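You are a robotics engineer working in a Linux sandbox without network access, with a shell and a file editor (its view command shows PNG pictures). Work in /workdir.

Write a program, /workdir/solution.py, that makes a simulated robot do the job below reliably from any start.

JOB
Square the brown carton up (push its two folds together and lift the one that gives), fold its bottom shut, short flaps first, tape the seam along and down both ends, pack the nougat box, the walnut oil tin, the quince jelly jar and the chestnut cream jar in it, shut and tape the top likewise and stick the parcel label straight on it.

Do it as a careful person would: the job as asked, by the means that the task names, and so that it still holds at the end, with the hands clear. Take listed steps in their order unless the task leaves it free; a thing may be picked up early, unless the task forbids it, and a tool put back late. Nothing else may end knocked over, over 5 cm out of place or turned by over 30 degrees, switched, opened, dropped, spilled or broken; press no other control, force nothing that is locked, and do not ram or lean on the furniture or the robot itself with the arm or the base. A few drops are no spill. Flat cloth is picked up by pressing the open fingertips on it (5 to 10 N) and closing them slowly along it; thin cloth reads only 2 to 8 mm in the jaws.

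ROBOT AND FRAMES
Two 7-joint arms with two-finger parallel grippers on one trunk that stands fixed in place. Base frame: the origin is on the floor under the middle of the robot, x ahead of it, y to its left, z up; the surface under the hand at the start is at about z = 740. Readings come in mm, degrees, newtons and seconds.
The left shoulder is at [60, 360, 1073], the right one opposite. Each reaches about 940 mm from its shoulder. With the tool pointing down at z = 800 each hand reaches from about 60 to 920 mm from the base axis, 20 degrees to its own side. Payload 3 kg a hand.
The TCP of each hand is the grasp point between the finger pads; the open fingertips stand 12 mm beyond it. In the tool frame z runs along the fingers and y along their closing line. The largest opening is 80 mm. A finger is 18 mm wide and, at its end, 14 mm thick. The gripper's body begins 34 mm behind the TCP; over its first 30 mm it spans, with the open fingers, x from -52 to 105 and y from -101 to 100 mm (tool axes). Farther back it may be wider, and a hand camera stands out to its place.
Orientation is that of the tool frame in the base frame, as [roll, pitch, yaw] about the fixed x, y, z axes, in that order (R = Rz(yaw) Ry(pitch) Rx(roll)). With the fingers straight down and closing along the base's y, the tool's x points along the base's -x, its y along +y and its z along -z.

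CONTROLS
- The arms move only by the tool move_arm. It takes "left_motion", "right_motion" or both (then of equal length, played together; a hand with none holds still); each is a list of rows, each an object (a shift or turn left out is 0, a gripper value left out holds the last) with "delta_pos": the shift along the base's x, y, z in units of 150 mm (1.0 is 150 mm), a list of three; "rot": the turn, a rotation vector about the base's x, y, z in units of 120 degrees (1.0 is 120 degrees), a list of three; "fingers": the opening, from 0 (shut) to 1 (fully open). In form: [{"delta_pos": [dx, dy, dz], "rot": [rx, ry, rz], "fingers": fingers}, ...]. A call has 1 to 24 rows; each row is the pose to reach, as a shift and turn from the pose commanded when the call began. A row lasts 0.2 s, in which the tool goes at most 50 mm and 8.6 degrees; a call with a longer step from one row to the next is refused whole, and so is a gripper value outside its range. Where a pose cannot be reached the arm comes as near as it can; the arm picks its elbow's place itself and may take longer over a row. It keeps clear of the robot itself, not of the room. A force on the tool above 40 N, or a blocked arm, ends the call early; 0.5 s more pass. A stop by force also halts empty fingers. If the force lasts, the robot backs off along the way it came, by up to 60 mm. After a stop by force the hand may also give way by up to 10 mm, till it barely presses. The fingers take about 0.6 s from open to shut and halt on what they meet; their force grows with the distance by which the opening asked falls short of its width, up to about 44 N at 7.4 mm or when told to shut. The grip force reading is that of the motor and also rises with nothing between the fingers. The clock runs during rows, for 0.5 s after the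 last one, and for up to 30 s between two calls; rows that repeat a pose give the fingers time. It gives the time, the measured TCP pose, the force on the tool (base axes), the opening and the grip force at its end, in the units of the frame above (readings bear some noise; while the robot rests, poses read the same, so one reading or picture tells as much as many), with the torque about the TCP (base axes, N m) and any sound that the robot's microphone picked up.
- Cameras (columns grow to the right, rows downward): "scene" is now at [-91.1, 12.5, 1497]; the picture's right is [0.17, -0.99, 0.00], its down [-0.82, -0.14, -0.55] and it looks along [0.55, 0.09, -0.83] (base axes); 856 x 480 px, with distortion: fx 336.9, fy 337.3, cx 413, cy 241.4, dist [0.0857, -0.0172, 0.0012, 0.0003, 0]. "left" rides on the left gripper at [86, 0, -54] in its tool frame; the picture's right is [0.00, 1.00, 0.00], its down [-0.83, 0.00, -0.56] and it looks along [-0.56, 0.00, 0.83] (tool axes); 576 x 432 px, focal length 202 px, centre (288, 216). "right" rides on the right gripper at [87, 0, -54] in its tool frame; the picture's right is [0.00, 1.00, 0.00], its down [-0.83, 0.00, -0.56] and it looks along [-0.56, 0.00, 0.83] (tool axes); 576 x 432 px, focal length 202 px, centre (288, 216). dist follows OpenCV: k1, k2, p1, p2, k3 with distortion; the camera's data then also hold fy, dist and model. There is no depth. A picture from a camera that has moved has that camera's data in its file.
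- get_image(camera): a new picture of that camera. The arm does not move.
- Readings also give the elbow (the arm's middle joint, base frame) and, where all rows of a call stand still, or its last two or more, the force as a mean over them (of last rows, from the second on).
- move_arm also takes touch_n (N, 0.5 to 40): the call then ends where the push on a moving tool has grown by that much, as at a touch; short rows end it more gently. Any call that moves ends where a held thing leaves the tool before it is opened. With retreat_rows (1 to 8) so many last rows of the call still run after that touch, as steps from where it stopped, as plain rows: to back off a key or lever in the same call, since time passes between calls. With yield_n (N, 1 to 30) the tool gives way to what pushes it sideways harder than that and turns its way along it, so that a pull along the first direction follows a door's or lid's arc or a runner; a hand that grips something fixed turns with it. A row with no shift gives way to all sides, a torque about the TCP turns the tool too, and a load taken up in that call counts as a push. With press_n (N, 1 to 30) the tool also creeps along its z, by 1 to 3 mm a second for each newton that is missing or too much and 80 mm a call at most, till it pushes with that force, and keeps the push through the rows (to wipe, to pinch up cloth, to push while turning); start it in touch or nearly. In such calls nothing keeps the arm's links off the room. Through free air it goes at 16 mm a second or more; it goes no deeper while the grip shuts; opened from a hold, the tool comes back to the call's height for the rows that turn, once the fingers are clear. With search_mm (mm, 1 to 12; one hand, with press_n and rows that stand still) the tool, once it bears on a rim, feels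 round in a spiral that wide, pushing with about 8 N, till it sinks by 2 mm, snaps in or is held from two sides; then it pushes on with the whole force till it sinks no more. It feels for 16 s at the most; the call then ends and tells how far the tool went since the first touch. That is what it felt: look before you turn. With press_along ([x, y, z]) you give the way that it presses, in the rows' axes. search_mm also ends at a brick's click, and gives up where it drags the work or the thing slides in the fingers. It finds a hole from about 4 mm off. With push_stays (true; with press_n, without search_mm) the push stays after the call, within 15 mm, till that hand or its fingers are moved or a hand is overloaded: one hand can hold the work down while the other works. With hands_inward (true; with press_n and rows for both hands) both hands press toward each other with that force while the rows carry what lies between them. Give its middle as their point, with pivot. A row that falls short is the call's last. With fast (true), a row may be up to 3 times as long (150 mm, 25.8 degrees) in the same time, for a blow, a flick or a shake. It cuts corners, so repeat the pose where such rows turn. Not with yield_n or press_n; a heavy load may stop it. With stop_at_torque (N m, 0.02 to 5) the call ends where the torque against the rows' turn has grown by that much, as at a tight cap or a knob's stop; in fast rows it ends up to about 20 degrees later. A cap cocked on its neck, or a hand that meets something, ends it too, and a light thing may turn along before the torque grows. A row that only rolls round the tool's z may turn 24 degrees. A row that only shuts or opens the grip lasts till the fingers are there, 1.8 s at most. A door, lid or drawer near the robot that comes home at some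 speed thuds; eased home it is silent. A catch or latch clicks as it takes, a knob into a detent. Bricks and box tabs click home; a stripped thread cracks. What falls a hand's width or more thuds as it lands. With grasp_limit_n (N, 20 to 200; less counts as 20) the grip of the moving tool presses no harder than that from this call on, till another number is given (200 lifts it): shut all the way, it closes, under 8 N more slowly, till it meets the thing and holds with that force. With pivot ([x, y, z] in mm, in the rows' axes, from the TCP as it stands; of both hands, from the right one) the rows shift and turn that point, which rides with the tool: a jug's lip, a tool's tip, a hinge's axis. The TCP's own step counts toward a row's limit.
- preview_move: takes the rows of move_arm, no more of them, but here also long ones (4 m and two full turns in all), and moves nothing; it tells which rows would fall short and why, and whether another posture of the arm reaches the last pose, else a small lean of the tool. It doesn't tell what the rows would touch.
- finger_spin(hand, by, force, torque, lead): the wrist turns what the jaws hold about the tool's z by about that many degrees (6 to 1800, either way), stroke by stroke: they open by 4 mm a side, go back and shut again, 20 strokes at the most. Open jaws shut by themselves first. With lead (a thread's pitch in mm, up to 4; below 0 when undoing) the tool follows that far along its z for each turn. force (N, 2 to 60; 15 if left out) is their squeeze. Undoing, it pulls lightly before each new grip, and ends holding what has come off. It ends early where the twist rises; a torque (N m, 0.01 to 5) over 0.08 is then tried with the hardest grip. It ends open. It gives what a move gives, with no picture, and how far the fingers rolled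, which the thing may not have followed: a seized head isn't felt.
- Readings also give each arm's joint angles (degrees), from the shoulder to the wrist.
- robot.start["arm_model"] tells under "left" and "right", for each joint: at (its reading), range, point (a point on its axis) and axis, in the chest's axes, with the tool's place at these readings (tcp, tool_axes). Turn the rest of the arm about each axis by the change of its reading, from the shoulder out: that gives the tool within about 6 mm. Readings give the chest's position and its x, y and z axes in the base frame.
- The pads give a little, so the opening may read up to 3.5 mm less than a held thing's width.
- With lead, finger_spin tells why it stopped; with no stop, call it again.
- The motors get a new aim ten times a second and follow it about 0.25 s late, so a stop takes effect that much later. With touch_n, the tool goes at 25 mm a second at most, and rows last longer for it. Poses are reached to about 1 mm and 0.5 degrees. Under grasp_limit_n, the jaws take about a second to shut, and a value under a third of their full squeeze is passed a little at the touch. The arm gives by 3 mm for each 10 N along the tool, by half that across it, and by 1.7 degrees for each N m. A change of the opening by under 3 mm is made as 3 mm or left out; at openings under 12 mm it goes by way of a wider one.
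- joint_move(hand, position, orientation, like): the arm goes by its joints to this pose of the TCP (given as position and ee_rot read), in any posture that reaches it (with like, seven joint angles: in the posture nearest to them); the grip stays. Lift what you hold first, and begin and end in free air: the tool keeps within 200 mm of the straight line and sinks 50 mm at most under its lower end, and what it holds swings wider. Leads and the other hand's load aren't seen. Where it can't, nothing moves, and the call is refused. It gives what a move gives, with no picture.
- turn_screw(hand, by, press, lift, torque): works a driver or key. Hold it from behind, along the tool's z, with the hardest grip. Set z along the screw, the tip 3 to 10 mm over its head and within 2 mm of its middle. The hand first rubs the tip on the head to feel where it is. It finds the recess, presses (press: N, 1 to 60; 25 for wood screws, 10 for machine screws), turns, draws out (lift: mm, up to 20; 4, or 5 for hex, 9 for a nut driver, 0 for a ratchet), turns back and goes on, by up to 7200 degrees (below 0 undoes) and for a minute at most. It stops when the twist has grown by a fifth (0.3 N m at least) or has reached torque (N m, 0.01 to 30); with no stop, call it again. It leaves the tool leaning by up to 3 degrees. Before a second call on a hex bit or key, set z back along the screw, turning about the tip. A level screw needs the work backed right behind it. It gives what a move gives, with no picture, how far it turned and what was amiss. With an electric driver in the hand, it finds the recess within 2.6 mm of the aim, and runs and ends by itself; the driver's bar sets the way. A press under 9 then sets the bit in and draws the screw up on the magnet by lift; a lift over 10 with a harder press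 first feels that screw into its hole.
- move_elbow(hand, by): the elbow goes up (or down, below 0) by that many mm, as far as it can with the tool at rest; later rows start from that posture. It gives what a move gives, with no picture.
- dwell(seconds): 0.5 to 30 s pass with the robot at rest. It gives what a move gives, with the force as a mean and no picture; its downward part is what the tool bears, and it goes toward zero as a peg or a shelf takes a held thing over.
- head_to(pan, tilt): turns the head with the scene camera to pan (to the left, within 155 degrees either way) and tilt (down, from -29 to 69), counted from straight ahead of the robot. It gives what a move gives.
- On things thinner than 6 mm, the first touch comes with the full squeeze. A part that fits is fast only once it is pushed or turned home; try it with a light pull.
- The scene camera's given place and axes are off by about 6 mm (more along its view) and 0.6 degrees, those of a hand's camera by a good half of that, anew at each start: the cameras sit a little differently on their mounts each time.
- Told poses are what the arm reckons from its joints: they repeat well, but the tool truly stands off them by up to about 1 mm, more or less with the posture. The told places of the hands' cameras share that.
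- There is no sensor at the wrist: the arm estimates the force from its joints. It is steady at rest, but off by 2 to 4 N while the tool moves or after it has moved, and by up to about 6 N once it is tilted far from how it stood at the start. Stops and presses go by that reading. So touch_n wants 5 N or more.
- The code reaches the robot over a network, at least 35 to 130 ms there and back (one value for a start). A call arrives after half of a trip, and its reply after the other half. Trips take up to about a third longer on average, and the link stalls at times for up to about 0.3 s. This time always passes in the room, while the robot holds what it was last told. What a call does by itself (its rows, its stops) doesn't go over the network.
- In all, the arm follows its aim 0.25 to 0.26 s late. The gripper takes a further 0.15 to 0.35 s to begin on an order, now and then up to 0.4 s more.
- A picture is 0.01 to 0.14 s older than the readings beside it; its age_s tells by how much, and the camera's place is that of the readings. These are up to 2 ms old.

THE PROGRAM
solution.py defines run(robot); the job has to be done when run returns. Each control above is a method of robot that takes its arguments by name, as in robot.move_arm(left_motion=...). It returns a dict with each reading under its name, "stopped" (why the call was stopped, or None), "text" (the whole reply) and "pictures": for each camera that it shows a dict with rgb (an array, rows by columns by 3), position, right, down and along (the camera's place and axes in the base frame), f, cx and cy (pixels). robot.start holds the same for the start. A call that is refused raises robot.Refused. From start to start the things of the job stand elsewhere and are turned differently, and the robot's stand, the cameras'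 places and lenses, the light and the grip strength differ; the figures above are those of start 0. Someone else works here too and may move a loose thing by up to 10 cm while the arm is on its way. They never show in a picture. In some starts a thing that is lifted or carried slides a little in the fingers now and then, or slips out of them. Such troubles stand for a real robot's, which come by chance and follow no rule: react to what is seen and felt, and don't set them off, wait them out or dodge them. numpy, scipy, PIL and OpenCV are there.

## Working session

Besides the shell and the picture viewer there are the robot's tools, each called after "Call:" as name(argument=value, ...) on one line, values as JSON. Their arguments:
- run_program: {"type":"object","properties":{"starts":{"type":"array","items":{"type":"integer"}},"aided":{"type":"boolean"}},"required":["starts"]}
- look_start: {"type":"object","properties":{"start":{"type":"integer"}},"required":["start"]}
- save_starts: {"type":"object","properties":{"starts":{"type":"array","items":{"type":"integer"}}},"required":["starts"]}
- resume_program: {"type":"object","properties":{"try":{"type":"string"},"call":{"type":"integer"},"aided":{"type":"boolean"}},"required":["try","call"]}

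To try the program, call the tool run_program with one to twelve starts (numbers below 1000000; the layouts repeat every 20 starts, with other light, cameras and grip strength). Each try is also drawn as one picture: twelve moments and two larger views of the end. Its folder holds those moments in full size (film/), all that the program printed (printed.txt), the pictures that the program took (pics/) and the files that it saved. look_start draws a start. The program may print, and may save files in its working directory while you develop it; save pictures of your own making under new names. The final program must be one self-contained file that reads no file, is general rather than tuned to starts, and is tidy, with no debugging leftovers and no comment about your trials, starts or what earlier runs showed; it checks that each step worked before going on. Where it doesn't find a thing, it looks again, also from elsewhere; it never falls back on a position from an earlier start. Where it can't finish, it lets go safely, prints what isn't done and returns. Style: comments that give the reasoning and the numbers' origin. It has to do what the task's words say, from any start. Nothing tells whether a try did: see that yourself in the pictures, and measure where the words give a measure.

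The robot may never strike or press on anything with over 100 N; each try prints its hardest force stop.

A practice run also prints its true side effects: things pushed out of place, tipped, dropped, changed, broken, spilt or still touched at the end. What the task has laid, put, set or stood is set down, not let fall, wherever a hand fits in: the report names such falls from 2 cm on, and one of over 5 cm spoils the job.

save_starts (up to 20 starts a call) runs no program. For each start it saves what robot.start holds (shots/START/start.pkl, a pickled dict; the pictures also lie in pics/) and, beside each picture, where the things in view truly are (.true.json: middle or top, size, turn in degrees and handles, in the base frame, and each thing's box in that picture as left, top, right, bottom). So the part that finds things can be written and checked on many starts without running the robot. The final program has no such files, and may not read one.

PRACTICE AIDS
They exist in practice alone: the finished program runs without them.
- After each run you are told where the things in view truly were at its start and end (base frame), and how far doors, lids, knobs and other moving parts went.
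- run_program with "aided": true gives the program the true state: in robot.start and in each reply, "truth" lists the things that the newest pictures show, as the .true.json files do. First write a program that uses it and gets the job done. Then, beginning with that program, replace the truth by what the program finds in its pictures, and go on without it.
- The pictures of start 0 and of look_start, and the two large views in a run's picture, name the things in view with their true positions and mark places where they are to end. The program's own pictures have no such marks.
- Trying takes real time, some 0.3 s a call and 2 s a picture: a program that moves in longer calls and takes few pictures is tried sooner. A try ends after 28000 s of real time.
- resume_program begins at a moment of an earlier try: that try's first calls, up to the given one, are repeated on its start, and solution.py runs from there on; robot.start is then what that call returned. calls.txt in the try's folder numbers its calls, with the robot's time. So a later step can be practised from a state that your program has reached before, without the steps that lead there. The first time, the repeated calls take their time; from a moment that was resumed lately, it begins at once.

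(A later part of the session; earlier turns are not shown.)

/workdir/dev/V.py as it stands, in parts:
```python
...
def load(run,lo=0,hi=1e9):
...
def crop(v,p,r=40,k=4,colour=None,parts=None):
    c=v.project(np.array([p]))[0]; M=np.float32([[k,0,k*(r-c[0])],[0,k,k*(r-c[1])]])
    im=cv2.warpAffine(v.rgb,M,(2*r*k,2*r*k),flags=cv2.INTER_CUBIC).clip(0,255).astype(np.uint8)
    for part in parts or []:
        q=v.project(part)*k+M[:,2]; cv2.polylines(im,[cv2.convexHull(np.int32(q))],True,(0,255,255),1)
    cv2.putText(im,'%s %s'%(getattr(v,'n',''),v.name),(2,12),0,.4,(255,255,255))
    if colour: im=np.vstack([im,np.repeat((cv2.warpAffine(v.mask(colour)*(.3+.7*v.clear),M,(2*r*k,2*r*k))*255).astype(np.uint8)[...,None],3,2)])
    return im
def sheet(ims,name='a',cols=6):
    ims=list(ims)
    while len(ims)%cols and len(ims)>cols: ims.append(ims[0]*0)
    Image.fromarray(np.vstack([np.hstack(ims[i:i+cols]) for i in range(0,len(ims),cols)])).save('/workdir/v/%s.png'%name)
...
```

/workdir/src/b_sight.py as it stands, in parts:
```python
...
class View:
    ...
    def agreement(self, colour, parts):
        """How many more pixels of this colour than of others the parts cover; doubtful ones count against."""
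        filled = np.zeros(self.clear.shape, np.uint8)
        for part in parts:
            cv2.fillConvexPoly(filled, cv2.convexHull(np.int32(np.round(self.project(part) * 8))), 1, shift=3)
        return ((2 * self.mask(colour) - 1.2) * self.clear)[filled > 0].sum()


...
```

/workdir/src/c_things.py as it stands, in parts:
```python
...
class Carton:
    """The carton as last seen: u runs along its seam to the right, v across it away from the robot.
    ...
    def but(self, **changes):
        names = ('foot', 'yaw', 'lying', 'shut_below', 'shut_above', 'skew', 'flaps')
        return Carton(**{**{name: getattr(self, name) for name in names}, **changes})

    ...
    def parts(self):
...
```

```bash
cd /workdir; cat src/b_sight.py; cat dev/V.py; tail -n 45 runs/107_start80/log.txt | cut -c1-200
```

```text
# ------------------------------------------------------------------------------------------------------- sight
# A thing is found by its outline: its shape is a list of convex parts (arrays of corners), its colour a box in
# (log red/green, log blue/green, log green), counted from the table's colour so that light and cast drop out.
# The last number says how far from the box a colour still counts in part.

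ANY = (-9, 9)
COLOURS = {
    'table': [((-0.08, 0.06), (-0.08, 0.1), (-0.45, 0.3), 0.2)],
    'card': [((0.25, 0.45), (-0.65, -0.3), ANY, 0.36), ((0.4, 0.62), (-1.4, -0.6), ANY, 0.36)],     # bare or taped
    'tape': [((0.4, 0.85), (-1.4, -0.55), ANY, 0.3)],
    'red': [((0.9, 2.5), (-0.6, 0.2), ANY, 0.7)],
    'red lid': [((0.9, 2.5), (-0.6, 0.2), (-1.1, 9), 0.7), ((0.3, 0.9), (-0.12, 0.2), (-0.3, 9), 0.2)],  # or glare
    'yellow': [((0.12, 0.32), (-1.1, -0.55), (-0.1, 9), 0.4)],
    'green': [((-0.9, -0.18), (-1.3, -0.35), ANY, 0.35)],
    'warm': [((0.1, 2.5), (-2, -0.15), ANY, 0.2)],          # a jar's jam, lid and label
    'paper': [((0.0, 0.2), (-0.25, 0.0), (0.4, 9), 0.35)],
    'dark': [((-0.15, 0.12), (-0.15, 0.25), (-9, -0.65), 0.4)],
}


def turned_away(pixels):
    """A part with four corners is a single face: it shows only from the side on which they run anticlockwise."""
    return len(pixels) == 4 and cv2.contourArea(np.float32(pixels), oriented=True) > 0


class View:
    """A picture, freed of distortion, with its camera."""

    def __init__(self, name, picture, told, error):
        self.name, self.told, self.error = name, told, error
        self.focal, self.centre = vec(picture['f'], picture.get('fy', picture['f'])), vec(picture['cx'], picture['cy'])
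        rgb = np.asarray(picture['rgb'], np.float32)
        if 'dist' in picture:
            lens = np.array([[self.focal[0], 0, self.centre[0]], [0, self.focal[1], self.centre[1]], [0, 0, 1]])
            rgb = cv2.undistort(rgb, lens, vec(*picture['dist']))
        self.clear = (rgb.max(2) > 0).astype(np.float32)
        logs = np.log(cv2.GaussianBlur(rgb, (0, 0), 0.7) + 4)
        self.tones = np.dstack([logs[..., 0] - logs[..., 1], logs[..., 2] - logs[..., 1], logs[..., 1]])
        self.rgb, self.masks = rgb, {}

    def camera(self, error=None):
        """The camera's place and axes, corrected by a shift (mm) and a turn (degrees) in its own axes."""
        error, (position, axes) = self.error if error is None else error, self.told
        return position + axes @ error[:3], axes @ Rotation.from_rotvec(error[3:], degrees=True).as_matrix()

    def project(self, points, error=None):
        position, axes = self.camera(error)
        seen = (points - position) @ axes
        return seen[..., :2] / np.maximum(seen[..., 2:], 10) * self.focal + self.centre - 0.5

    def hide(self, parts):
        """Marks what lies behind these parts of the robot as unknown."""
        position, axes = self.camera()
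        for part in parts:
            if ((part - position) @ axes[:, 2]).min() > 20:
                cv2.fillConvexPoly(self.clear, cv2.convexHull(np.int32(self.project(part))), 0)

    def sample(self, image, pixels):
        return cv2.remap(image, pixels.astype(np.float32), None, cv2.INTER_LINEAR)

    def table_tone(self):
        """The table is the coolest colour in the stretch that it covers wherever it stands."""
        pixels = self.project(Plan(vec(700, -100, TABLE), (200, 550), 10).points)
        tones = self.sample(self.tones, pixels)[self.sample(self.clear, pixels) > 0.99]
        tones = tones[tones[:, 2] > np.median(tones[:, 2]) - 0.4]
        warmth = tones[:, 0] - tones[:, 1]
        return np.median(tones[warmth < np.percentile(warmth, 40)], 0)

    def mask(self, colour):
        """How well each pixel fits a colour, from 0 to 1."""
        if colour not in self.masks:
            fits = []
            for *box, soft in COLOURS[colour]:
                low, high = np.float32(box).T
                off = np.linalg.norm(self.tones - np.clip(self.tones, low, high), axis=2)
                fits.append(np.clip(1 - off / soft, 0, 1))
            self.masks[colour] = np.max(fits, 0)
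        return self.masks[colour]

    def edges(self, colour, pixels, parts, reach):
        """Where the picture has a colour's edge near the outline of projected parts.

        Gives the outline's points as mixes of the parts' corners, their outward normals, and how many pixels
        out the edge lies (nan where there is none).
        """
        firsts = np.cumsum([0] + [len(part) for part in parts])
        filled, mixes, normals = np.zeros(self.clear.shape, np.uint8), [], []
        for first, last in zip(firsts, firsts[1:]):
            if turned_away(pixels[first:last]):
                continue
            hull = first + cv2.convexHull(np.float32(pixels[first:last]), returnPoints=False)[:, 0]
            cv2.fillConvexPoly(filled, np.int32(np.round(pixels[hull] * 8)), 1, shift=3)
            for a, b in zip(hull, np.roll(hull, -1)):
                side = pixels[b] - pixels[a]
                count = min(int(np.linalg.norm(side) / 3 + 0.7), 60)
                for share in (np.arange(count) + 0.5) / max(count, 1):
                    mixes.append(np.zeros(len(pixels)))
                    mixes[-1][[a, b]] = 1 - share, share
                    normals.append(unit([side[1], -side[0]]))
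        mixes, normals = np.reshape(mixes, (-1, len(pixels))), np.reshape(normals, (-1, 2))
        steps = np.arange(-reach - 2, reach + 2.1, 0.5)
        lines = (mixes @ pixels)[:, None] + normals[:, None] * steps[:, None]
        if not len(lines):
            return mixes, normals, np.zeros(0)
        outer = self.sample(filled, lines)[:, (steps >= 1.5) & (steps <= 3)].max(1) == 0
        use = outer & (self.sample(self.clear, lines).min(1) > 0.99)
        profiles = self.sample(self.mask(colour), lines)[use]
        drop = profiles[:, :-8] - profiles[:, 8:]           # over 2 pixels to either side
        slope = np.maximum(profiles[:, 3:-5] - profiles[:, 5:-3], 0)
        best = np.argmax((drop + slope) * (1 - 0.4 * np.abs(steps[4:-4]) / reach), 1)
        weights = slope ** 2 * (np.abs(np.arange(drop.shape[1]) - best[:, None]) <= 4)
        offsets = weights @ steps[4:-4] / (weights.sum(1) + 1e-9)
        return mixes[use], normals[use], np.where(drop[np.arange(len(best)), best] > 0.35, offsets, np.nan)

    def agreement(self, colour, parts):
        """How many more pixels of this colour than of others the parts cover; doubtful ones count against."""
        filled = np.zeros(self.clear.shape, np.uint8)
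        for part in parts:
            cv2.fillConvexPoly(filled, cv2.convexHull(np.int32(np.round(self.project(part) * 8))), 1, shift=3)
        return ((2 * self.mask(colour) - 1.2) * self.clear)[filled > 0].sum()


class Plan:
    """A level grid round a point, on which pictures are laid out as seen from above."""

    def __init__(self, centre, reach, cell):
        xs, ys = (np.arange(-(r // cell), r // cell + 1) * cell for r in reach)
        self.points = centre + np.stack(np.meshgrid(xs, ys, [0], indexing='ij'), -1)[:, :, 0]
        self.centre, self.cell = centre, cell

    def of(self, view, colour):
        """Where a camera sees that colour, and where it can tell at all."""
        pixels = view.project(self.points)
        clear = view.sample(view.clear, pixels)
        return view.sample(view.mask(colour), pixels) * clear, clear

    def shadow(self, view, parts):
        """The cells that parts cover as a camera sees them."""
        eye, cells = view.camera()[0], np.zeros(self.points.shape[:2], np.uint8)
        for part in parts:
            flat = eye + (part - eye) * ((self.centre[2] - eye[2]) / np.minimum(part[:, 2:] - eye[2], -20))
            corners = (flat - self.points[0, 0])[:, 1::-1] / self.cell
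            if not turned_away(corners):
                cv2.fillConvexPoly(cells, cv2.convexHull(np.int32(np.round(corners * 8))), 1, shift=3)
        return cells


def put(parts, foot, yaw):
    """Parts given in a thing's own axes, with that thing standing at a place."""
    return [part @ turn(Z, yaw).T + level(foot) for part in parts]


def box(xs, ys, zs):
    return np.stack(np.meshgrid(xs, ys, zs, indexing='ij'), -1).reshape(-1, 3).astype(float)


def drum(x, y, radius, zs):
    return np.array([vec(x, y, z) + radius * heading(a) for z in zs for a in range(0, 360, 15)])


def search(views, shape, around, reach, yaws, allowed=None):
    """The place and yaw near a point at which a shape ({colour: parts}) fits best, and how well (up to 1).

    The shape's outline is slid over the plan view: inside it the colour counts for, just outside against.
    """
    corners = np.vstack([part for parts in shape.values() for part in parts])
    size = np.linalg.norm(corners[:, :2], axis=1).max()
    cell, height = np.clip(size / 30, 2, 5), corners[:, 2].mean()
    span = cell * ((size + np.ptp(corners[:, 2]) + 25) // cell)
    reach = cell * (np.broadcast_to(reach, 2) // cell)
    small, large, spots = (Plan(level(around, TABLE + height), r, cell) for r in
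                           ((span + 0.1,) * 2, reach + span + 0.1, reach + 0.1))
    plans = {(view, colour): large.of(view, colour) for view in views for colour in shape}
    veto = 0 if allowed is None else 9 * ~allowed(spots.points)
    best = (-np.inf, None, None)
    for yaw in yaws:
        score = seen = 0
        for (view, colour), (plan, clear) in plans.items():
            inside = small.shadow(view, put(shape[colour], around, yaw))
            rim = cv2.dilate(inside, np.ones((9, 9), np.uint8)) - inside
            weights = np.float32(inside / max(inside.sum(), 1) - rim / max(rim.sum(), 1))
            score += cv2.matchTemplate(plan, weights, cv2.TM_CCORR)
            seen += cv2.matchTemplate(clear, np.abs(weights), cv2.TM_CCORR)
        score = score / np.maximum(seen / 2, len(shape)) - veto
        if score.max() > best[0]:
            best = score.max(), level(spots.points[np.unravel_index(score.argmax(), score.shape)]), yaw
    return best[1], best[2], best[0]


def adjust(views, shape_of, start, doubt, errors_of=None, reaches=(8, 5, 3, 3)):
    """Draws a shape's outline onto the edges in the pictures by adjusting the numbers that it depends on.

    doubt says how far each number may be off. Gives the numbers and the share of the outline that was found.
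    """
    def pixels_of(numbers):
        shape = shape_of(numbers)
        return shape, {(view, colour): view.project(np.vstack(parts), errors_of and errors_of(numbers, view))
                       for view in views for colour, parts in shape.items()}

    start, doubt = vec(*start), vec(*doubt)
    numbers, found = start.copy(), 0
    for reach in reaches:
        shape, pixels = pixels_of(numbers)
        nudged = [pixels_of(numbers + nudge)[1] for nudge in np.diag(doubt * 0.01)]
        slopes, offsets = [], []
        for key, corners in pixels.items():
            mixes, normals, offset = key[0].edges(key[1], corners, shape[key[1]], reach)
            slopes.append(np.array([((mixes @ (n[key] - corners)) * normals).sum(1) * 100 for n in nudged]).T)
            offsets.append(offset)
        slopes, offsets = np.vstack(slopes), np.concatenate(offsets)
        seen, change = ~np.isnan(offsets), np.zeros(len(start))
        slopes, offsets, drift = slopes[seen], offsets[seen], (numbers - start) / doubt
        for scale in reach * vec(1, 0.5, 0.3, 0.2, 0.2):    # stray edges count less and less
            weighted = slopes.T / (1 + ((offsets - slopes @ change) / scale) ** 2) ** 2
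            change = np.linalg.solve(weighted @ slopes + np.eye(len(start)), weighted @ offsets - drift)
        numbers += change * doubt
        found = np.sum(np.abs(offsets - slopes @ change) < 1.2) / max(len(seen), 12)
    return numbers, found

"""load the views of a run: views(run) -> list of (record, View)"""
import os,sys,glob,pickle
os.makedirs('/tmp/w',exist_ok=True); os.chdir('/tmp/w')
exec(open('/workdir/solution.py').read().split('\nRESUME=b')[0])
from PIL import Image
note=lambda *a:print(*a)
def load(run,lo=0,hi=1e9):
    d=sorted(glob.glob('/workdir/runs/%s*'%run))[0]; out=[]; f=open(d+'/views.pkl','rb'); pics=sorted(glob.glob(d+'/pics/*.png'),key=lambda p:int(os.path.basename(p).split('_')[0]))
    recs=[]
    while True:
        try: recs.append(pickle.load(f))
        except EOFError: break
    for r,p in zip(recs[::-1],pics[::-1]):
        if not lo<=r['n']<=hi: continue
        assert r['name'] in p,(r['n'],p)
        v=View(r['name'],dict(r['pic'],rgb=np.array(Image.open(p).convert('RGB'))),r['told'],r['error'])
        v.clear=np.unpackbits(r['clear'])[:v.clear.size].reshape(v.clear.shape).astype(np.float32); v.tones-=np.float32(r['tone']); v.n=r['n']; v.truth=pickle.loads(r['truth']); v.file=p
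        out.append(v)
    return out[::-1]
def crop(v,p,r=40,k=4,colour=None,parts=None):
    c=v.project(np.array([p]))[0]; M=np.float32([[k,0,k*(r-c[0])],[0,k,k*(r-c[1])]])
    im=cv2.warpAffine(v.rgb,M,(2*r*k,2*r*k),flags=cv2.INTER_CUBIC).clip(0,255).astype(np.uint8)
    for part in parts or []:
        q=v.project(part)*k+M[:,2]; cv2.polylines(im,[cv2.convexHull(np.int32(q))],True,(0,255,255),1)
    cv2.putText(im,'%s %s'%(getattr(v,'n',''),v.name),(2,12),0,.4,(255,255,255))
    if colour: im=np.vstack([im,np.repeat((cv2.warpAffine(v.mask(colour)*(.3+.7*v.clear),M,(2*r*k,2*r*k))*255).astype(np.uint8)[...,None],3,2)])
    return im
def sheet(ims,name='a',cols=6):
    ims=list(ims)
    while len(ims)%cols and len(ims)>cols: ims.append(ims[0]*0)
    Image.fromarray(np.vstack([np.hstack(ims[i:i+cols]) for i in range(0,len(ims),cols)])).save('/workdir/v/%s.png'%name)
import json
def start_views(n):
    s=pickle.load(open(f'/workdir/shots/{n}/start.pkl','rb')); T={}
    class R:
        start=s
        def dwell(r,**k): return s
        def get_image(r,camera): return s
    e=Eyes(Rig(R())); V=[_view(e,c) for c in CAMERAS]
    for f in glob.glob(f'/workdir/shots/{n}/pics/*.true.json'):
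        t=json.load(open(f)); T.update({x['name']:x for x in (t['things'] if isinstance(t,dict) else t)})
    return e,V,T
    bent #975 (89.8, [385.0, -282.0, 792.0], 91.0, 90) f90 r90 b90 l90 / f-28 r-0 b-20 l-20 L [ 5. -1.  1.] R [-7. -1. 16.]
  plan right (34, True, array([-28., -27.,  -5., 137.,  -2.,  70., -31.]))
  plan left (34, True, array([ 28., -14.,  15., 125.,   4.,  69.,  42.]))
  carton [ 463.  -280.6  -89.5   90.2  -20.5   -5.1  -69.7   -3.5] 0.66 0.76 ERR [ 0.8 -0.4] -0.5 0.4 [  0.1   0.6 -49.6  -3.5]
  check leaflet [ 713.2 -143.5  -91.4] 0.51 0.44 ERR [ 1.2 -1.5] -0.4
  check label feeder [493.4 138.8 -78.9] 0.65 1.0 ERR [-0.4 -0.8] 0.1
  check tape gun [ 419.1 -747.4 -181.8] 0.73 0.94 ERR [0.1 1.6] -0.8
     #989 (89.8, [385.0, -282.0, 792.0], 91.0, 90) f90 r90 b90 l90 / f-21 r-0 b-20 l-6 L [ 2. -1.  1.] R [-0. -0. -1.]
ACT bend the long flaps bend #989
  plan left (34, False, array([-31., -31.,   0., 140.,   0.,  71., -31.]))
  plan right (34, True, array([-30., -25.,  -7., 135.,  -3.,  70., -35.]))
  best 0 0
TROUBLE bend the long flaps neither arm finds a way
  plan right (34, True, array([-30., -27.,  -3., 137.,  -1.,  70., -32.]))
  plan left (34, False, array([ 41., -14.,   4., 125.,   1.,  69.,  44.]))
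  carton [ 463.1 -280.7  -89.6   90.2  -20.8   -5.1  -69.9   -3.8] 0.66 0.78 ERR [ 0.8 -0.4] -0.6 0.4 [ -0.2   0.6 -49.8  -3.8]
  check leaflet [ 712.  -143.4  -92.1] 0.52 0.48 ERR [ 0.  -1.4] -1.1
  check label feeder [493.2 139.  -79. ] 0.64 0.99 ERR [-0.6 -0.6] -0.0
  check tape gun [ 419.1 -747.2 -181.8] 0.74 0.94 ERR [0.1 1.8] -0.8
     #1000 (89.8, [385.0, -282.0, 792.0], 91.0, 90) f90 r90 b90 l90 / f-21 r-0 b-20 l-6 L [ 2. -0.  0.] R [-2.  2. -1.]
ACT bend the long flaps bend #1000
  plan left (34, False, array([-31., -31.,   0., 140.,   0.,  71., -31.]))
  plan right (34, True, array([-30., -25.,  -7., 135.,  -3.,  70., -35.]))
  best 0 0
TROUBLE bend the long flaps neither arm finds a way
  plan right (34, True, array([-30., -27.,  -3., 137.,  -1.,  70., -32.]))
  plan left (34, False, array([ 41., -14.,   4., 125.,   1.,  69.,  44.]))
  carton [ 463.2 -280.8  -89.5   90.2  -21.1   -5.   -70.3   -3.7] 0.66 0.77 ERR [ 1.  -0.5] -0.5 0.4 [ -0.5   0.7 -50.2  -3.7]
  check leaflet [ 713.6 -143.7  -91.6] 0.53 0.47 ERR [ 1.6 -1.7] -0.6
  check label feeder [493.6 138.8 -78.9] 0.64 1.0 ERR [-0.2 -0.8] 0.1
  check tape gun [ 419.8 -747.8 -181.8] 0.73 0.94 ERR [0.8 1.2] -0.8
     #1011 (89.8, [385.0, -282.0, 792.0], 91.0, 90) f90 r90 b90 l90 / f-21 r-0 b-20 l-6 L [ 2. -1.  2.] R [-2.  1. -0.]
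ACT bend the long flaps bend #1011
  plan left (34, False, array([-31., -31.,   0., 140.,   0.,  71., -31.]))
  plan right (34, True, array([-32., -25.,  -6., 135.,  -3.,  69., -36.]))
  best 0 0
TROUBLE bend the long flaps neither arm finds a way
  plan right (34, True, array([-31., -27.,  -1., 137.,  -1.,  70., -32.]))
  plan left (34, False, array([ 41., -14.,   4., 125.,   1.,  69.,  44.]))
  carton [ 463.  -280.6  -89.6   90.2  -20.9   -4.9  -70.2   -3.1] 0.66 0.77 ERR [ 0.8 -0.4] -0.6 0.4 [ -0.3   0.8 -50.1  -3.1]
  check leaflet [ 713.3 -143.5  -91.6] 0.52 0.48 ERR [ 1.3 -1.5] -0.6
  check label feeder [493.3 138.8 -79.1] 0.65 0.99 ERR [-0.5 -0.8] -0.1
  check tape gun [ 419.1 -747.5 -181.9] 0.72 0.93 ERR [0.1 1.5] -0.9
     #1022 (89.8, [385.0, -282.0, 792.0], 91.0, 90) f90 r90 b90 l90 / f-21 r-0 b-20 l-6 L [ 3. -0.  0.] R [-1.  1. -1.]
GAVE UP could not bend the long flaps
```

```bash
cd /workdir; cat src/a_motion.py
```

```text
"""Makes up a carton, packs it, tapes it shut and labels it.

The flat carton is dragged to a free place, squared up and stood on its top flaps. Its bottom, now uppermost, is
folded and taped; it is turned over, packed, folded and taped again, and labelled. After each action the cameras
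look at the carton anew, and the next action is chosen from what they see, so a failed one is simply repeated.
Lengths are in mm and angles in degrees, in the robot's base frame unless said otherwise.
"""
from collections import namedtuple
from contextlib import contextmanager, suppress
from itertools import chain, islice, product

import cv2
import numpy as np
from scipy.spatial.transform import Rotation

X, Y, Z = np.eye(3)
HANDS = ('left', 'right')
TABLE = 740.0                    # height of the table top
CLEAR = 1130.0                   # a hand travels at this height: over the open carton (995) and the leaflet (1005)


class Trouble(Exception):
    """A step did not go as planned."""


class Cramped(Trouble):
    """A step was not begun, for want of room or reach."""


# ---------------------------------------------------------------------------------------------------- geometry
# A pose is a pair (position in mm, rotation matrix) in the base frame.

def vec(*values):
    return np.array(values, float)


def unit(v):
    return np.asarray(v, float) / np.linalg.norm(v)


def turn(axis, degrees):
    return Rotation.from_rotvec(unit(axis) * np.radians(degrees)).as_matrix()


def sind(degrees):
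    return np.sin(np.radians(degrees))


def cosd(degrees):
    return np.cos(np.radians(degrees))


def frame(z, x):
    """The rotation with this z axis whose x axis is as near to x as can be."""
    z = unit(z)
    x = unit(x - z * (x @ z))
    return np.column_stack([x, np.cross(z, x), z])


def leaning(camera, towards=X, degrees=0):
    """Fingers down with the camera on the given side, then the wrist tipped towards a direction."""
    return turn(np.cross(Z, towards), degrees) @ frame(-Z, camera)


def place(point, R, spot=(0, 0, 12)):
    """The pose that puts a spot of the hand (tool axes; by default the fingertips' end) on a point."""
    return point - R @ vec(*spot), R


def compose(outer, inner):
    return outer[0] + outer[1] @ inner[0], outer[1] @ inner[1]


def inverse(pose):
    return -pose[1].T @ pose[0], pose[1].T


def shifted(pose, by):
    return pose[0] + by, pose[1]


def at_height(pose, z):
    return vec(*pose[0][:2], z), pose[1]


def between(a, b, share):
    twist = Rotation.from_matrix(b[1] @ a[1].T).as_rotvec()
    return a[0] + share * (b[0] - a[0]), Rotation.from_rotvec(share * twist).as_matrix() @ a[1]


def subdivide(starts, ways, step, swing):
    """Cuts the hands' ways (equally long lists of poses) into rows of at most step mm and swing degrees."""
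    rows, last = {hand: [] for hand in ways}, dict(starts)
    for poses in zip(*ways.values()):
        count = 1
        for hand, pose in zip(ways, poses):
            angle = np.degrees(Rotation.from_matrix(pose[1] @ last[hand][1].T).magnitude())
            count = max(count, np.linalg.norm(pose[0] - last[hand][0]) / step, angle / swing)
        count = int(np.ceil(count))
        for hand, pose in zip(ways, poses):
            rows[hand] += [between(last[hand], pose, k / count) for k in range(1, count + 1)]
            last[hand] = pose
    return rows


def heading(degrees):
    return vec(cosd(degrees), sind(degrees), 0)


def bearing(v):
    return np.degrees(np.arctan2(v[1], v[0]))


def wrap(degrees, period=360):
    return (degrees + period / 2) % period - period / 2


def distance(a, b):
    return np.linalg.norm(a - b)


def level(point, z=TABLE):
    return vec(point[0], point[1], z)


class Block:
    """A box, given by its middle, its axes (columns) and its size along them."""

    def __init__(self, centre, size, axes=np.eye(3)):
        self.centre, self.axes, self.half = vec(*centre), axes, vec(*size) / 2
        self.foot, self.yaw, self.stance = None, 0, 0

    def put(self, foot, yaw, stance=0):
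        """This box, given in a thing's own axes, with that thing standing on the table."""
        block = Block(turn(Z, yaw) @ self.centre + level(foot), 2 * self.half, turn(Z, yaw) @ self.axes)
        block.foot, block.yaw, block.stance = level(foot), yaw, stance
        return block

    def distance(self, points):
        over = np.abs((points - self.centre) @ self.axes) - self.half
        return np.linalg.norm(np.maximum(over, 0), axis=-1) + np.minimum(over.max(-1), 0)

    def points(self, spacing=np.inf):
        """A grid of points that fills the box; by default its corners."""
        steps = [np.linspace(-h, h, int(2 * h / spacing) + 2) for h in self.half]
        return np.stack(np.meshgrid(*steps, indexing='ij'), -1).reshape(-1, 3) @ self.axes.T + self.centre


def hand_points(opening, spacing=12):
    """The hand's shape in tool axes: fingers, body, the block at its back, the camera and its stalk."""
    parts = [((0, side * (opening / 2 + 7), -11), (18, 14, 46)) for side in (-1, 1)]
    parts += [((0, 0, -70), (40, 202, 72)), ((-36, 0, -63), (32, 60, 36)), ((88, 0, -63), (34, 44, 26)),
              ((45, 0, -75), (50, 20, 20))]
    return np.vstack([Block(centre, size).points(spacing) for centre, size in parts])


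def tip(R, opening=0, towards=-Z):
    """The spot at the fingers' end (18 by 14 mm each) that sticks out most in a direction."""
    d = R.T @ towards
    return vec(9, 14 + opening / 2, 0) * np.sign(d) * (np.abs(d) > 0.05) + Z * 12


# ------------------------------------------------------------------------------------------------------ motion

class Arm:
    """Kinematics of one arm, for many postures at once."""

    # Balls along the links, as (joint whose point starts the link, joint that ends it, radius); 7 is the TCP.
    LINKS = ((0, 2, 70), (3, 4, 62), (4, 6, 55), (6, 7, 45))

    def __init__(self, start, hand, things):
        model, chest = start['arm_model'][hand], vec(*start['chest position'])
        self.at, self.limits = np.radians(model['at']), np.radians(model['range'])
        self.points, self.tcp = np.array(model['point']) + chest, np.array(model['tcp']) + chest
        self.axes = np.array([unit(axis) for axis in model['axis']])
        self.tool, self.things = np.array(model['tool_axes']).T, things
        self.crosses = [np.cross(np.eye(3), axis) for axis in self.axes]
        self.refused = []                                   # postures from which the robot would not go on

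    def forward(self, q):
        """Joint points followed by the TCP, joint axes and tool rotation for each posture."""
        R, t = np.tile(np.eye(3), (len(q), 1, 1)), np.zeros((len(q), 3))
        points, axes = [], []
        for point, axis, K, angle in zip(self.points, self.axes, self.crosses, (q - self.at).T[..., None, None]):
            points.append(R @ point + t)
            axes.append(R @ axis)
            R = R @ (np.eye(3) + np.sin(angle) * K + (1 - np.cos(angle)) * (K @ K))
            t = points[-1] - R @ point
        return np.stack(points + [R @ self.tcp + t], 1), np.stack(axes, 1), R @ self.tool

    @staticmethod
    def jacobian(points, axes):
        """Each joint's effect on the tool, with 300 mm counted as one radian."""
        return np.concatenate([np.cross(axes, points[:, 7:] - points[:, :7]) / 300, axes], 2)

    def solve(self, q, pose, rounds):
        """Least joint motion to a pose, which is how the arm itself follows rows. Gives the miss in mm too."""
        for _ in range(rounds + 1):
            points, axes, tool = self.forward(q)
            twist = Rotation.from_matrix(pose[1] @ tool.transpose(0, 2, 1)).as_rotvec()
            error = np.c_[(pose[0] - points[:, 7]) / 300, twist]
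            J = self.jacobian(points, axes)
            step = (J @ np.linalg.solve(J.transpose(0, 2, 1) @ J + 1e-4 * np.eye(6), error[..., None]))[..., 0]
            step *= np.minimum(1, 0.4 / (np.abs(step).max(1, keepdims=True) + 1e-9))
            q = np.clip(q + step, *self.limits.T)
        return q, 300 * np.linalg.norm(error, axis=1)

    def balls(self, q):
        """Centres and radii of balls that cover the links and the hand's body."""
        points, _, tool = self.forward(q)
        centres = [points[:, a] + s * (points[:, b] - points[:, a]) * (0.65 if b == 7 else 1)
                   for a, b, _ in self.LINKS for s in (0, 0.25, 0.5, 0.75, 1)]
        centres += [points[:, 7] + tool @ vec(0, y, -65) for y in (-70, -35, 35, 70)]
        return np.stack(centres, 1), np.r_[np.repeat([r for _, _, r in self.LINKS], 5), [34] * 4]

    def obstacle(self, q):
        """The arm in these postures, as the other arm's obstacle."""
        centres, radii = self.balls(q)
        return [(balls, radii) for balls in centres]

    def ease(self, q, other):
        """How comfortable postures are: in degrees from the nearest joint limit, and in room (3 mm count as one)."""
        margin = np.degrees(np.minimum(q - self.limits[:, 0], self.limits[:, 1] - q))
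        lean, roll, elbow = np.degrees(q[:, 1:4].T)         # the elbow stays on top; at 27 degrees it is stretched
        margin[:, 1:4] = np.minimum(margin[:, 1:4] + (0, 0, 3), np.c_[lean + 80, 115 - np.abs(roll), (elbow - 33) / 2])
        margin = np.column_stack([margin] + [np.degrees(np.abs(q - bad).max(1)) - 8 for bad in self.refused])
        agility = np.linalg.svd(self.jacobian(*self.forward(q)[:2]), compute_uv=False)[:, -1]      # 0 where singular
        centres, radii = self.balls(q)
        base = self.points[0]
        column = np.linalg.norm(centres[:, 8:] - np.minimum(base, base + Z * (centres[:, 8:, 2:] - base[2])), axis=2)
        room = [(column - radii[8:] - 75).min(1),                       # the arm's own base
                (centres[:, :9, 2] - radii[:9]).min(1) - 900,           # elbow and forearm stay high
                (centres[:, 9:16, 2] - radii[9:16]).min(1) - TABLE - 20]
        room += [(thing.distance(centres[:, :14]) - radii[:14]).min(1) for thing in self.things.values()]
        if other is not None:                               # hand against hand is settled by each step's design
            gaps = np.linalg.norm(centres[:, :, None] - other[0], axis=3) - radii[:, None] - other[1]
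            room += [gaps[:, :16].min((1, 2)), gaps[:, :, :16].min((1, 2))]
        return np.minimum(margin.min(1), 120 * agility - 4), np.min(room, 0) / 3

    def follow(self, q, rows, others):
        """The least ease (in joints, in room) of each start posture along the rows, and the postures on the way."""
        joints, room, trail = np.full(len(q), np.inf), np.full(len(q), np.inf), []
        for pose, other in zip(rows, others):
            before = q
            q, miss = self.solve(q, pose, 2)
            jump = np.degrees(np.abs(q - before).max(1))    # large near a singular posture
            margin, gap = self.ease(q, other)
            joints, room = np.minimum.reduce([joints, margin, 40 - 20 * miss, 55 - jump]), np.minimum(room, gap)
            trail.append(q)
        return joints, room, np.stack(trail, 1)

    def postures(self, pose, now):
        """Many different postures that reach a pose."""
        seeds = np.random.default_rng(0).uniform(*self.limits.T, (200, 7))
        seeds[:, :3] *= (0.6, 0.7, 0.7)                     # the arm stays turned to the front, elbow on top
        q, miss = self.solve(np.vstack([now, seeds]), pose, 25)
        q = q[(miss < 0.5) & (np.abs(q[:, 2]) < 1.9)]
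        return q[np.unique(np.round(q / 0.2), axis=0, return_index=True)[1]]

    def within(self, pose, reach=740):
        """The pose, drawn in so that the wrist (207 mm behind the TCP) is no farther than that from the shoulder."""
        out = pose[0] - 207 * pose[1][:, 2] - self.points[0]
        excess = np.linalg.norm(out[:2]) - np.sqrt(reach ** 2 - out[2] ** 2)
        return shifted(pose, -unit(level(out, 0)) * max(0, excess))

    def hover(self, pose):
        """The pose at travelling height over a pose."""
        return self.within(at_height(pose, max(CLEAR, pose[0][2])))


class Rig:
    """Both arms, moved by absolute poses."""

    def __init__(self, robot):
        self.robot, self.reply = robot, robot.start
        self.things = {}                                    # name: Block, for all that stands on the table
        self.arms = {hand: Arm(robot.start, hand, self.things) for hand in HANDS}
        self.aim = {hand: self.pose(hand) for hand in HANDS}          # rows count from the commanded pose

    def pose(self, hand):
        angles = self.reply[hand + '_ee_rot']
        return vec(*self.reply[hand + '_position']), Rotation.from_euler('xyz', angles, degrees=True).as_matrix()

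    def force(self, hand):
        return vec(*self.reply[hand + '_ft_force'])

    def width(self, hand):
        return self.reply[hand + '_gripper_width']

    def squeeze(self, hand):
        return self.reply[hand + '_grasp_force']

    def joints(self, hand):
        return np.radians([self.reply[hand + '_joint angles']])

    def call(self, control, **arguments):
        """Calls a control that moves; gives the reason why it ended early, if it did."""
        try:
            self.reply = getattr(self.robot, control)(**arguments)
        except self.robot.Refused as why:
            note('  refused', str(why)[:150])
            raise Cramped(str(why)) from why
        lines = self.reply['text'].split('\n')
        return self.reply['stopped'] or next((line for line in lines if 'out of reach' in line), None)

    def move(self, step=45, swing=8, wary=False, **ways):
        """Moves one or both hands through poses (left=, right=: a pose or a list) at step mm per 0.2 s.

        A wary move ends at a touch of 15 N, which is well above the force reading's error.
        """
        rows = subdivide(self.aim, {hand: way if isinstance(way, list) else [way] for hand, way in ways.items()},
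                         step, swing)
        for first in range(0, len(next(iter(rows.values()))), 24):
            stop = self.call('move_arm', **({'touch_n': 15} if wary else {}), **{hand + '_motion': [
                {'delta_pos': list((p - self.aim[hand][0]) / 150),
                 'rot': list(Rotation.from_matrix(R @ self.aim[hand][1].T).as_rotvec(degrees=True) / 120)}
                for p, R in poses[first:first + 24]] for hand, poses in rows.items()})
            for hand, poses in rows.items():
                self.aim[hand] = self.pose(hand) if stop else poses[first:first + 24][-1]
                if stop and f'{hand} hand out of reach' in stop:
                    self.arms[hand].refused.append(self.joints(hand))
            if stop:
                raise Trouble(stop)

    def slide(self, hand, by, step=45):
        self.move(step, **{hand: shifted(self.aim[hand], by)})

    def grip(self, hand, opening, newtons=200):
        self.call('move_arm', grasp_limit_n=newtons, **{hand + '_motion': [{'fingers': opening / 80}]})
        return self.width(hand)

    def feel(self, hand, direction, newtons, farthest, stride=1.5):
        """Creeps on until the push has grown by so much; gives the way gone, or None if nothing was met.

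        The force reading is only steady at rest, so the hand stops after each stride.
        """
        self.slide(hand, direction * stride)
        rest = self.force(hand)
        for gone in np.arange(2 * stride, farthest + 0.1, stride):
            self.slide(hand, direction * stride)
            if (rest - self.force(hand)) @ direction >= newtons:
                return gone
        return None

    def room(self, way, shape, but=None, also=()):
        """The least distance between a shape (points in tool axes) on a way and the things on the table."""
        points = np.vstack([shape @ R.T + p for p, R in subdivide({0: way[0]}, {0: way}, 20, 10)[0]])
        blocks = [thing for name, thing in self.things.items() if name != but] + list(also)
        return min((block.distance(points).min() for block in blocks), default=np.inf)

    def rise(self, *hands):
        """Up to the travelling height: straight up at first, then away from joint limits and the other arm."""
        def ease(way):
            joints, _, trail = arm.follow(self.joints(hand), way, [None] * len(way))
            return min(6, joints[0], 6 + arm.ease(trail[:, -1], self.standing_by(hand, 1)[0])[1][0])

        for hand in hands:
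            arm, low = self.arms[hand], self.aim[hand]
            if low[0][2] < CLEAR - 5:
                free, R = arm.within(at_height(low, max(low[0][2], 940)), 790), low[1]
                turns = [R, frame(-Z, R[:, 0] + 1e-3 * X)] + [turn(Z, angle) @ R for angle in (25, -25, 60, -60)]
                ends = [arm.hover((low[0] + aside, end))
                        for aside in (0, X * 100, Y * 200 * np.sign(arm.points[0, 1])) for end in turns]
                self.move(**{hand: max((subdivide(self.aim, {hand: [free, end]}, 45, 8)[hand] for end in ends), key=ease)})

    def plan(self, hand, rows, others, loaded=False):
        """Ways to begin these rows, best first, as (ease, rows that lead there or None, postures on the way)."""
        arm, now = self.arms[hand], self.joints(hand)
        q = arm.postures(rows[0], now)
        leads = [None] * len(q)
        up = arm.hover(self.aim[hand])
        middle = between(up, rows[0], 0.5)
        for via in (middle, (middle[0], turn(Z, 180) @ middle[1])):       # the wrist may turn either way round
            lead = subdivide(self.aim, {hand: [up, via, rows[0]]}, 60, 12)[hand]
            joints, room, trail = arm.follow(now, lead, [others[0]] * len(lead))
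            if min(joints[0], room[0]) > 0:
                q, leads = np.vstack([q, trail[:, -1]]), leads + [[via, rows[0]]]
        if not len(q):
            return []
        joints, room, trail = arm.follow(q, rows, others)
        ease = np.minimum(joints, room)
        awkward = np.abs(q[:, 2]) + np.abs(q[:, 4]) / 2      # the elbow or wrist is turned out to the side
        by_rows = np.array([lead is not None for lead in leads])          # gentler on a load than a joint move
        score = (np.minimum(joints, 20) + np.minimum(room, 12) - 4 * awkward - np.abs(q - now).sum(1) / 2
                 + by_rows * (12 if loaded else 1))
        return [(ease[k], leads[k], trail[k]) for k in np.argsort(-score) if ease[k] > 0]

    def rows_for(self, ways):
        """The ways from the travelling height on, cut into rows for planning."""
        ways = {hand: [self.arms[hand].hover(way[0])] + way for hand, way in ways.items()}
        return subdivide({hand: way[0] for hand, way in ways.items()}, ways, 60, 12)

    def standing_by(self, hand, count):
        """The other arm as it stands, as an obstacle for so many rows."""
        partner = HANDS[hand == 'left']
        return self.arms[partner].obstacle(self.joints(partner)) * count

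    def choices(self, rows, loaded=False):
        """Each hand's plans for its rows, best first. Of two, the right arm chooses one that suits the left too."""
        hand = max(rows)
        plans = self.plan(hand, rows[hand], self.standing_by(hand, len(rows[hand])), loaded)
        if len(rows) == 1 or not plans:
            return {hand: plans}
        pairs = []
        for plan in plans[:8]:
            left = self.plan('left', rows['left'], self.arms['right'].obstacle(plan[2]))
            pairs.append((min(plan[0], left[0][0] if left else 0), [plan], left))
            if pairs[-1][0] > 5:
                break
        _, right, left = max(pairs, key=lambda pair: pair[0])
        return {'right': right + plans, 'left': left}

    def ease(self, **ways):
        """How well the hands can follow these ways; 0 if they can't."""
        return min(plans[0][0] if plans else 0 for plans in self.choices(self.rows_for(ways)).values())

    def prepare(self, fingers=None, loaded=False, but=None, **ways):
        """Brings the hands over the start of their ways, in postures from which the whole ways can be followed.

        They must keep clear of all things but the one named.
        """
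        self.rise(*ways)
        rows = self.rows_for(ways)
        choices = self.choices(rows, loaded)
        for hand, plans in choices.items():
            note('  plan', hand, *[(round(e), lead is not None, np.degrees(t[0]).round()) for e, lead, t in plans[:1]])
            if not plans:
                raise Cramped(f'the {hand} arm has no posture for this step')
            if self.room(rows[hand], hand_points(self.width(hand) if fingers is None else fingers), but) < 0:
                raise Cramped(f'something is in the way of the {hand} hand')
        for hand, plans in choices.items():
            self.bring(hand, rows[hand][0], plans, loaded)
            if fingers is not None and abs(self.width(hand) - fingers) > 1:
                self.grip(hand, fingers)

    def bring(self, hand, pose, plans, loaded):
        """Takes a hand to a pose by the first of these plans that the robot accepts."""
        for _, lead, trail in plans[:4] + [plan for plan in plans if plan[1]]:
            if lead:
                return self.move(step=25 if loaded else 45, **{hand: lead})
            if self.swing_to(hand, pose, trail[0]):
                return None
        arm = self.arms[hand]                               # from the posture of rest the joints find their way
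        self.swing_to(hand, PARKED[hand], arm.solve(arm.at[None], PARKED[hand], 25)[0][0])
        if not any(self.swing_to(hand, pose, trail[0]) for _, _, trail in plans[:6]):
            raise Trouble(f'the {hand} arm finds no way to this step')

    def swing_to(self, hand, pose, q):
        """By the joints to a posture; False if the robot knows no way there."""
        angles = Rotation.from_matrix(pose[1]).as_euler('xyz', degrees=True)
        try:
            stop = self.call('joint_move', hand=hand, position=list(pose[0]), orientation=list(angles),
                             like=list(np.degrees(q)))
        except Cramped:
            return False
        self.aim[hand] = self.pose(hand) if stop else pose
        if stop:
            raise Trouble(stop)
        return True

    def park(self, *hands):
        """Out of the way of the other arm and of the head's view."""
        self.rise(*hands)
        for hand in hands:
            if np.linalg.norm(self.aim[hand][0] - PARKED[hand][0]) > 5:
                self.prepare(**{hand: [PARKED[hand]]})


PARKED = {'left': (vec(390, 560, CLEAR), leaning(-X)), 'right': (vec(390, -620, CLEAR), leaning(-X))}
```

```bash
cd /workdir; cat > /tmp/a.py <<'E'
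exec(open('/workdir/dev/V.py').read())
V=load('107_start80',980,1000)
print([(v.n,v.name) for v in V])
V=V[:3]
c=Carton((463,-280.6),-89.5,False,shut_below=True,flaps=(-21,-5,-20,-6))
ims=[crop(v,c.top,r=100,k=2,colour='card',parts=c.parts()) for v in V]
sheet(ims,cols=3)
for a in range(-90,30,6):
    p=c.but(flaps=(-21,-5,a,-6)).parts()
    print(a,[round(v.agreement('card',p)) for v in V],round(sum(v.agreement('card',p) for v in V)))
E
python3 /tmp/a.py; grep -n "carton \[" runs/107_start80/log.txt | tail -8 | cut -c1-170
```

```text
[(985, 'scene'), (987, 'left'), (989, 'right'), (996, 'scene'), (998, 'left'), (1000, 'right')]
-90 [1695, 12218, 6418] 20331
-84 [1692, 12233, 6412] 20336
-78 [1684, 12228, 6401] 20313
-72 [1673, 12164, 6370] 20207
-66 [1655, 12080, 6276] 20012
-60 [1623, 11979, 6203] 19804
-54 [1588, 11856, 6140] 19584
-48 [1573, 11828, 6131] 19533
-42 [1560, 11797, 6127] 19483
-36 [1555, 11763, 6155] 19472
-30 [1569, 11832, 6258] 19658
-24 [1587, 11887, 6404] 19878
-18 [1621, 11930, 6593] 20144
-12 [1643, 11843, 6671] 20156
-6 [1646, 11765, 6643] 20054
0 [1645, 11663, 6544] 19852
6 [1637, 11616, 6441] 19694
12 [1637, 11667, 6435] 19739
18 [1645, 11700, 6435] 19780
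24 [1642, 11714, 6453] 19809
670:  carton [ 463.4 -280.9  -89.4   90.3  -45.8   -1.2  -46.6   -3.3] 0.76 0.89 ERR [ 1.2 -0.4] -0.4 0.5 [-0.7  1.3  1.  -3.3]
690:  carton [ 463.4 -280.8  -89.5   90.4  -46.2   -1.3  -46.3   -3.5] 0.75 0.88 ERR [ 1.1 -0.6] -0.5 0.6 [-0.7  1.2  1.3 -3.5]
708:  carton [ 463.2 -280.8  -89.4   90.3  -46.2   -1.1  -46.8   -2.9] 0.75 0.88 ERR [ 0.9 -0.8] -0.4 0.5 [-0.7  1.4  0.8 -2.9]
723:  carton [ 463.  -280.6  -89.3   90.4    9.8   -2.5  -19.    -2.8] 0.68 0.83 ERR [ 0.8 -0.1] -0.3 0.6 [19.3  0.6  1.1 -2.8]
737:  carton [ 463.  -280.6  -89.5   90.2  -20.5   -5.1  -69.7   -3.5] 0.66 0.76 ERR [ 0.8 -0.4] -0.5 0.4 [  0.1   0.6 -49.6  -3.5]
749:  carton [ 463.1 -280.7  -89.6   90.2  -20.8   -5.1  -69.9   -3.8] 0.66 0.78 ERR [ 0.8 -0.4] -0.6 0.4 [ -0.2   0.6 -49.8  -3.8]
761:  carton [ 463.2 -280.8  -89.5   90.2  -21.1   -5.   -70.3   -3.7] 0.66 0.77 ERR [ 1.  -0.5] -0.5 0.4 [ -0.5   0.7 -50.2  -3.7]
773:  carton [ 463.  -280.6  -89.6   90.2  -20.9   -4.9  -70.2   -3.1] 0.66 0.77 ERR [ 0.8 -0.4] -0.6 0.4 [ -0.3   0.8 -50.1  -3.1]
```

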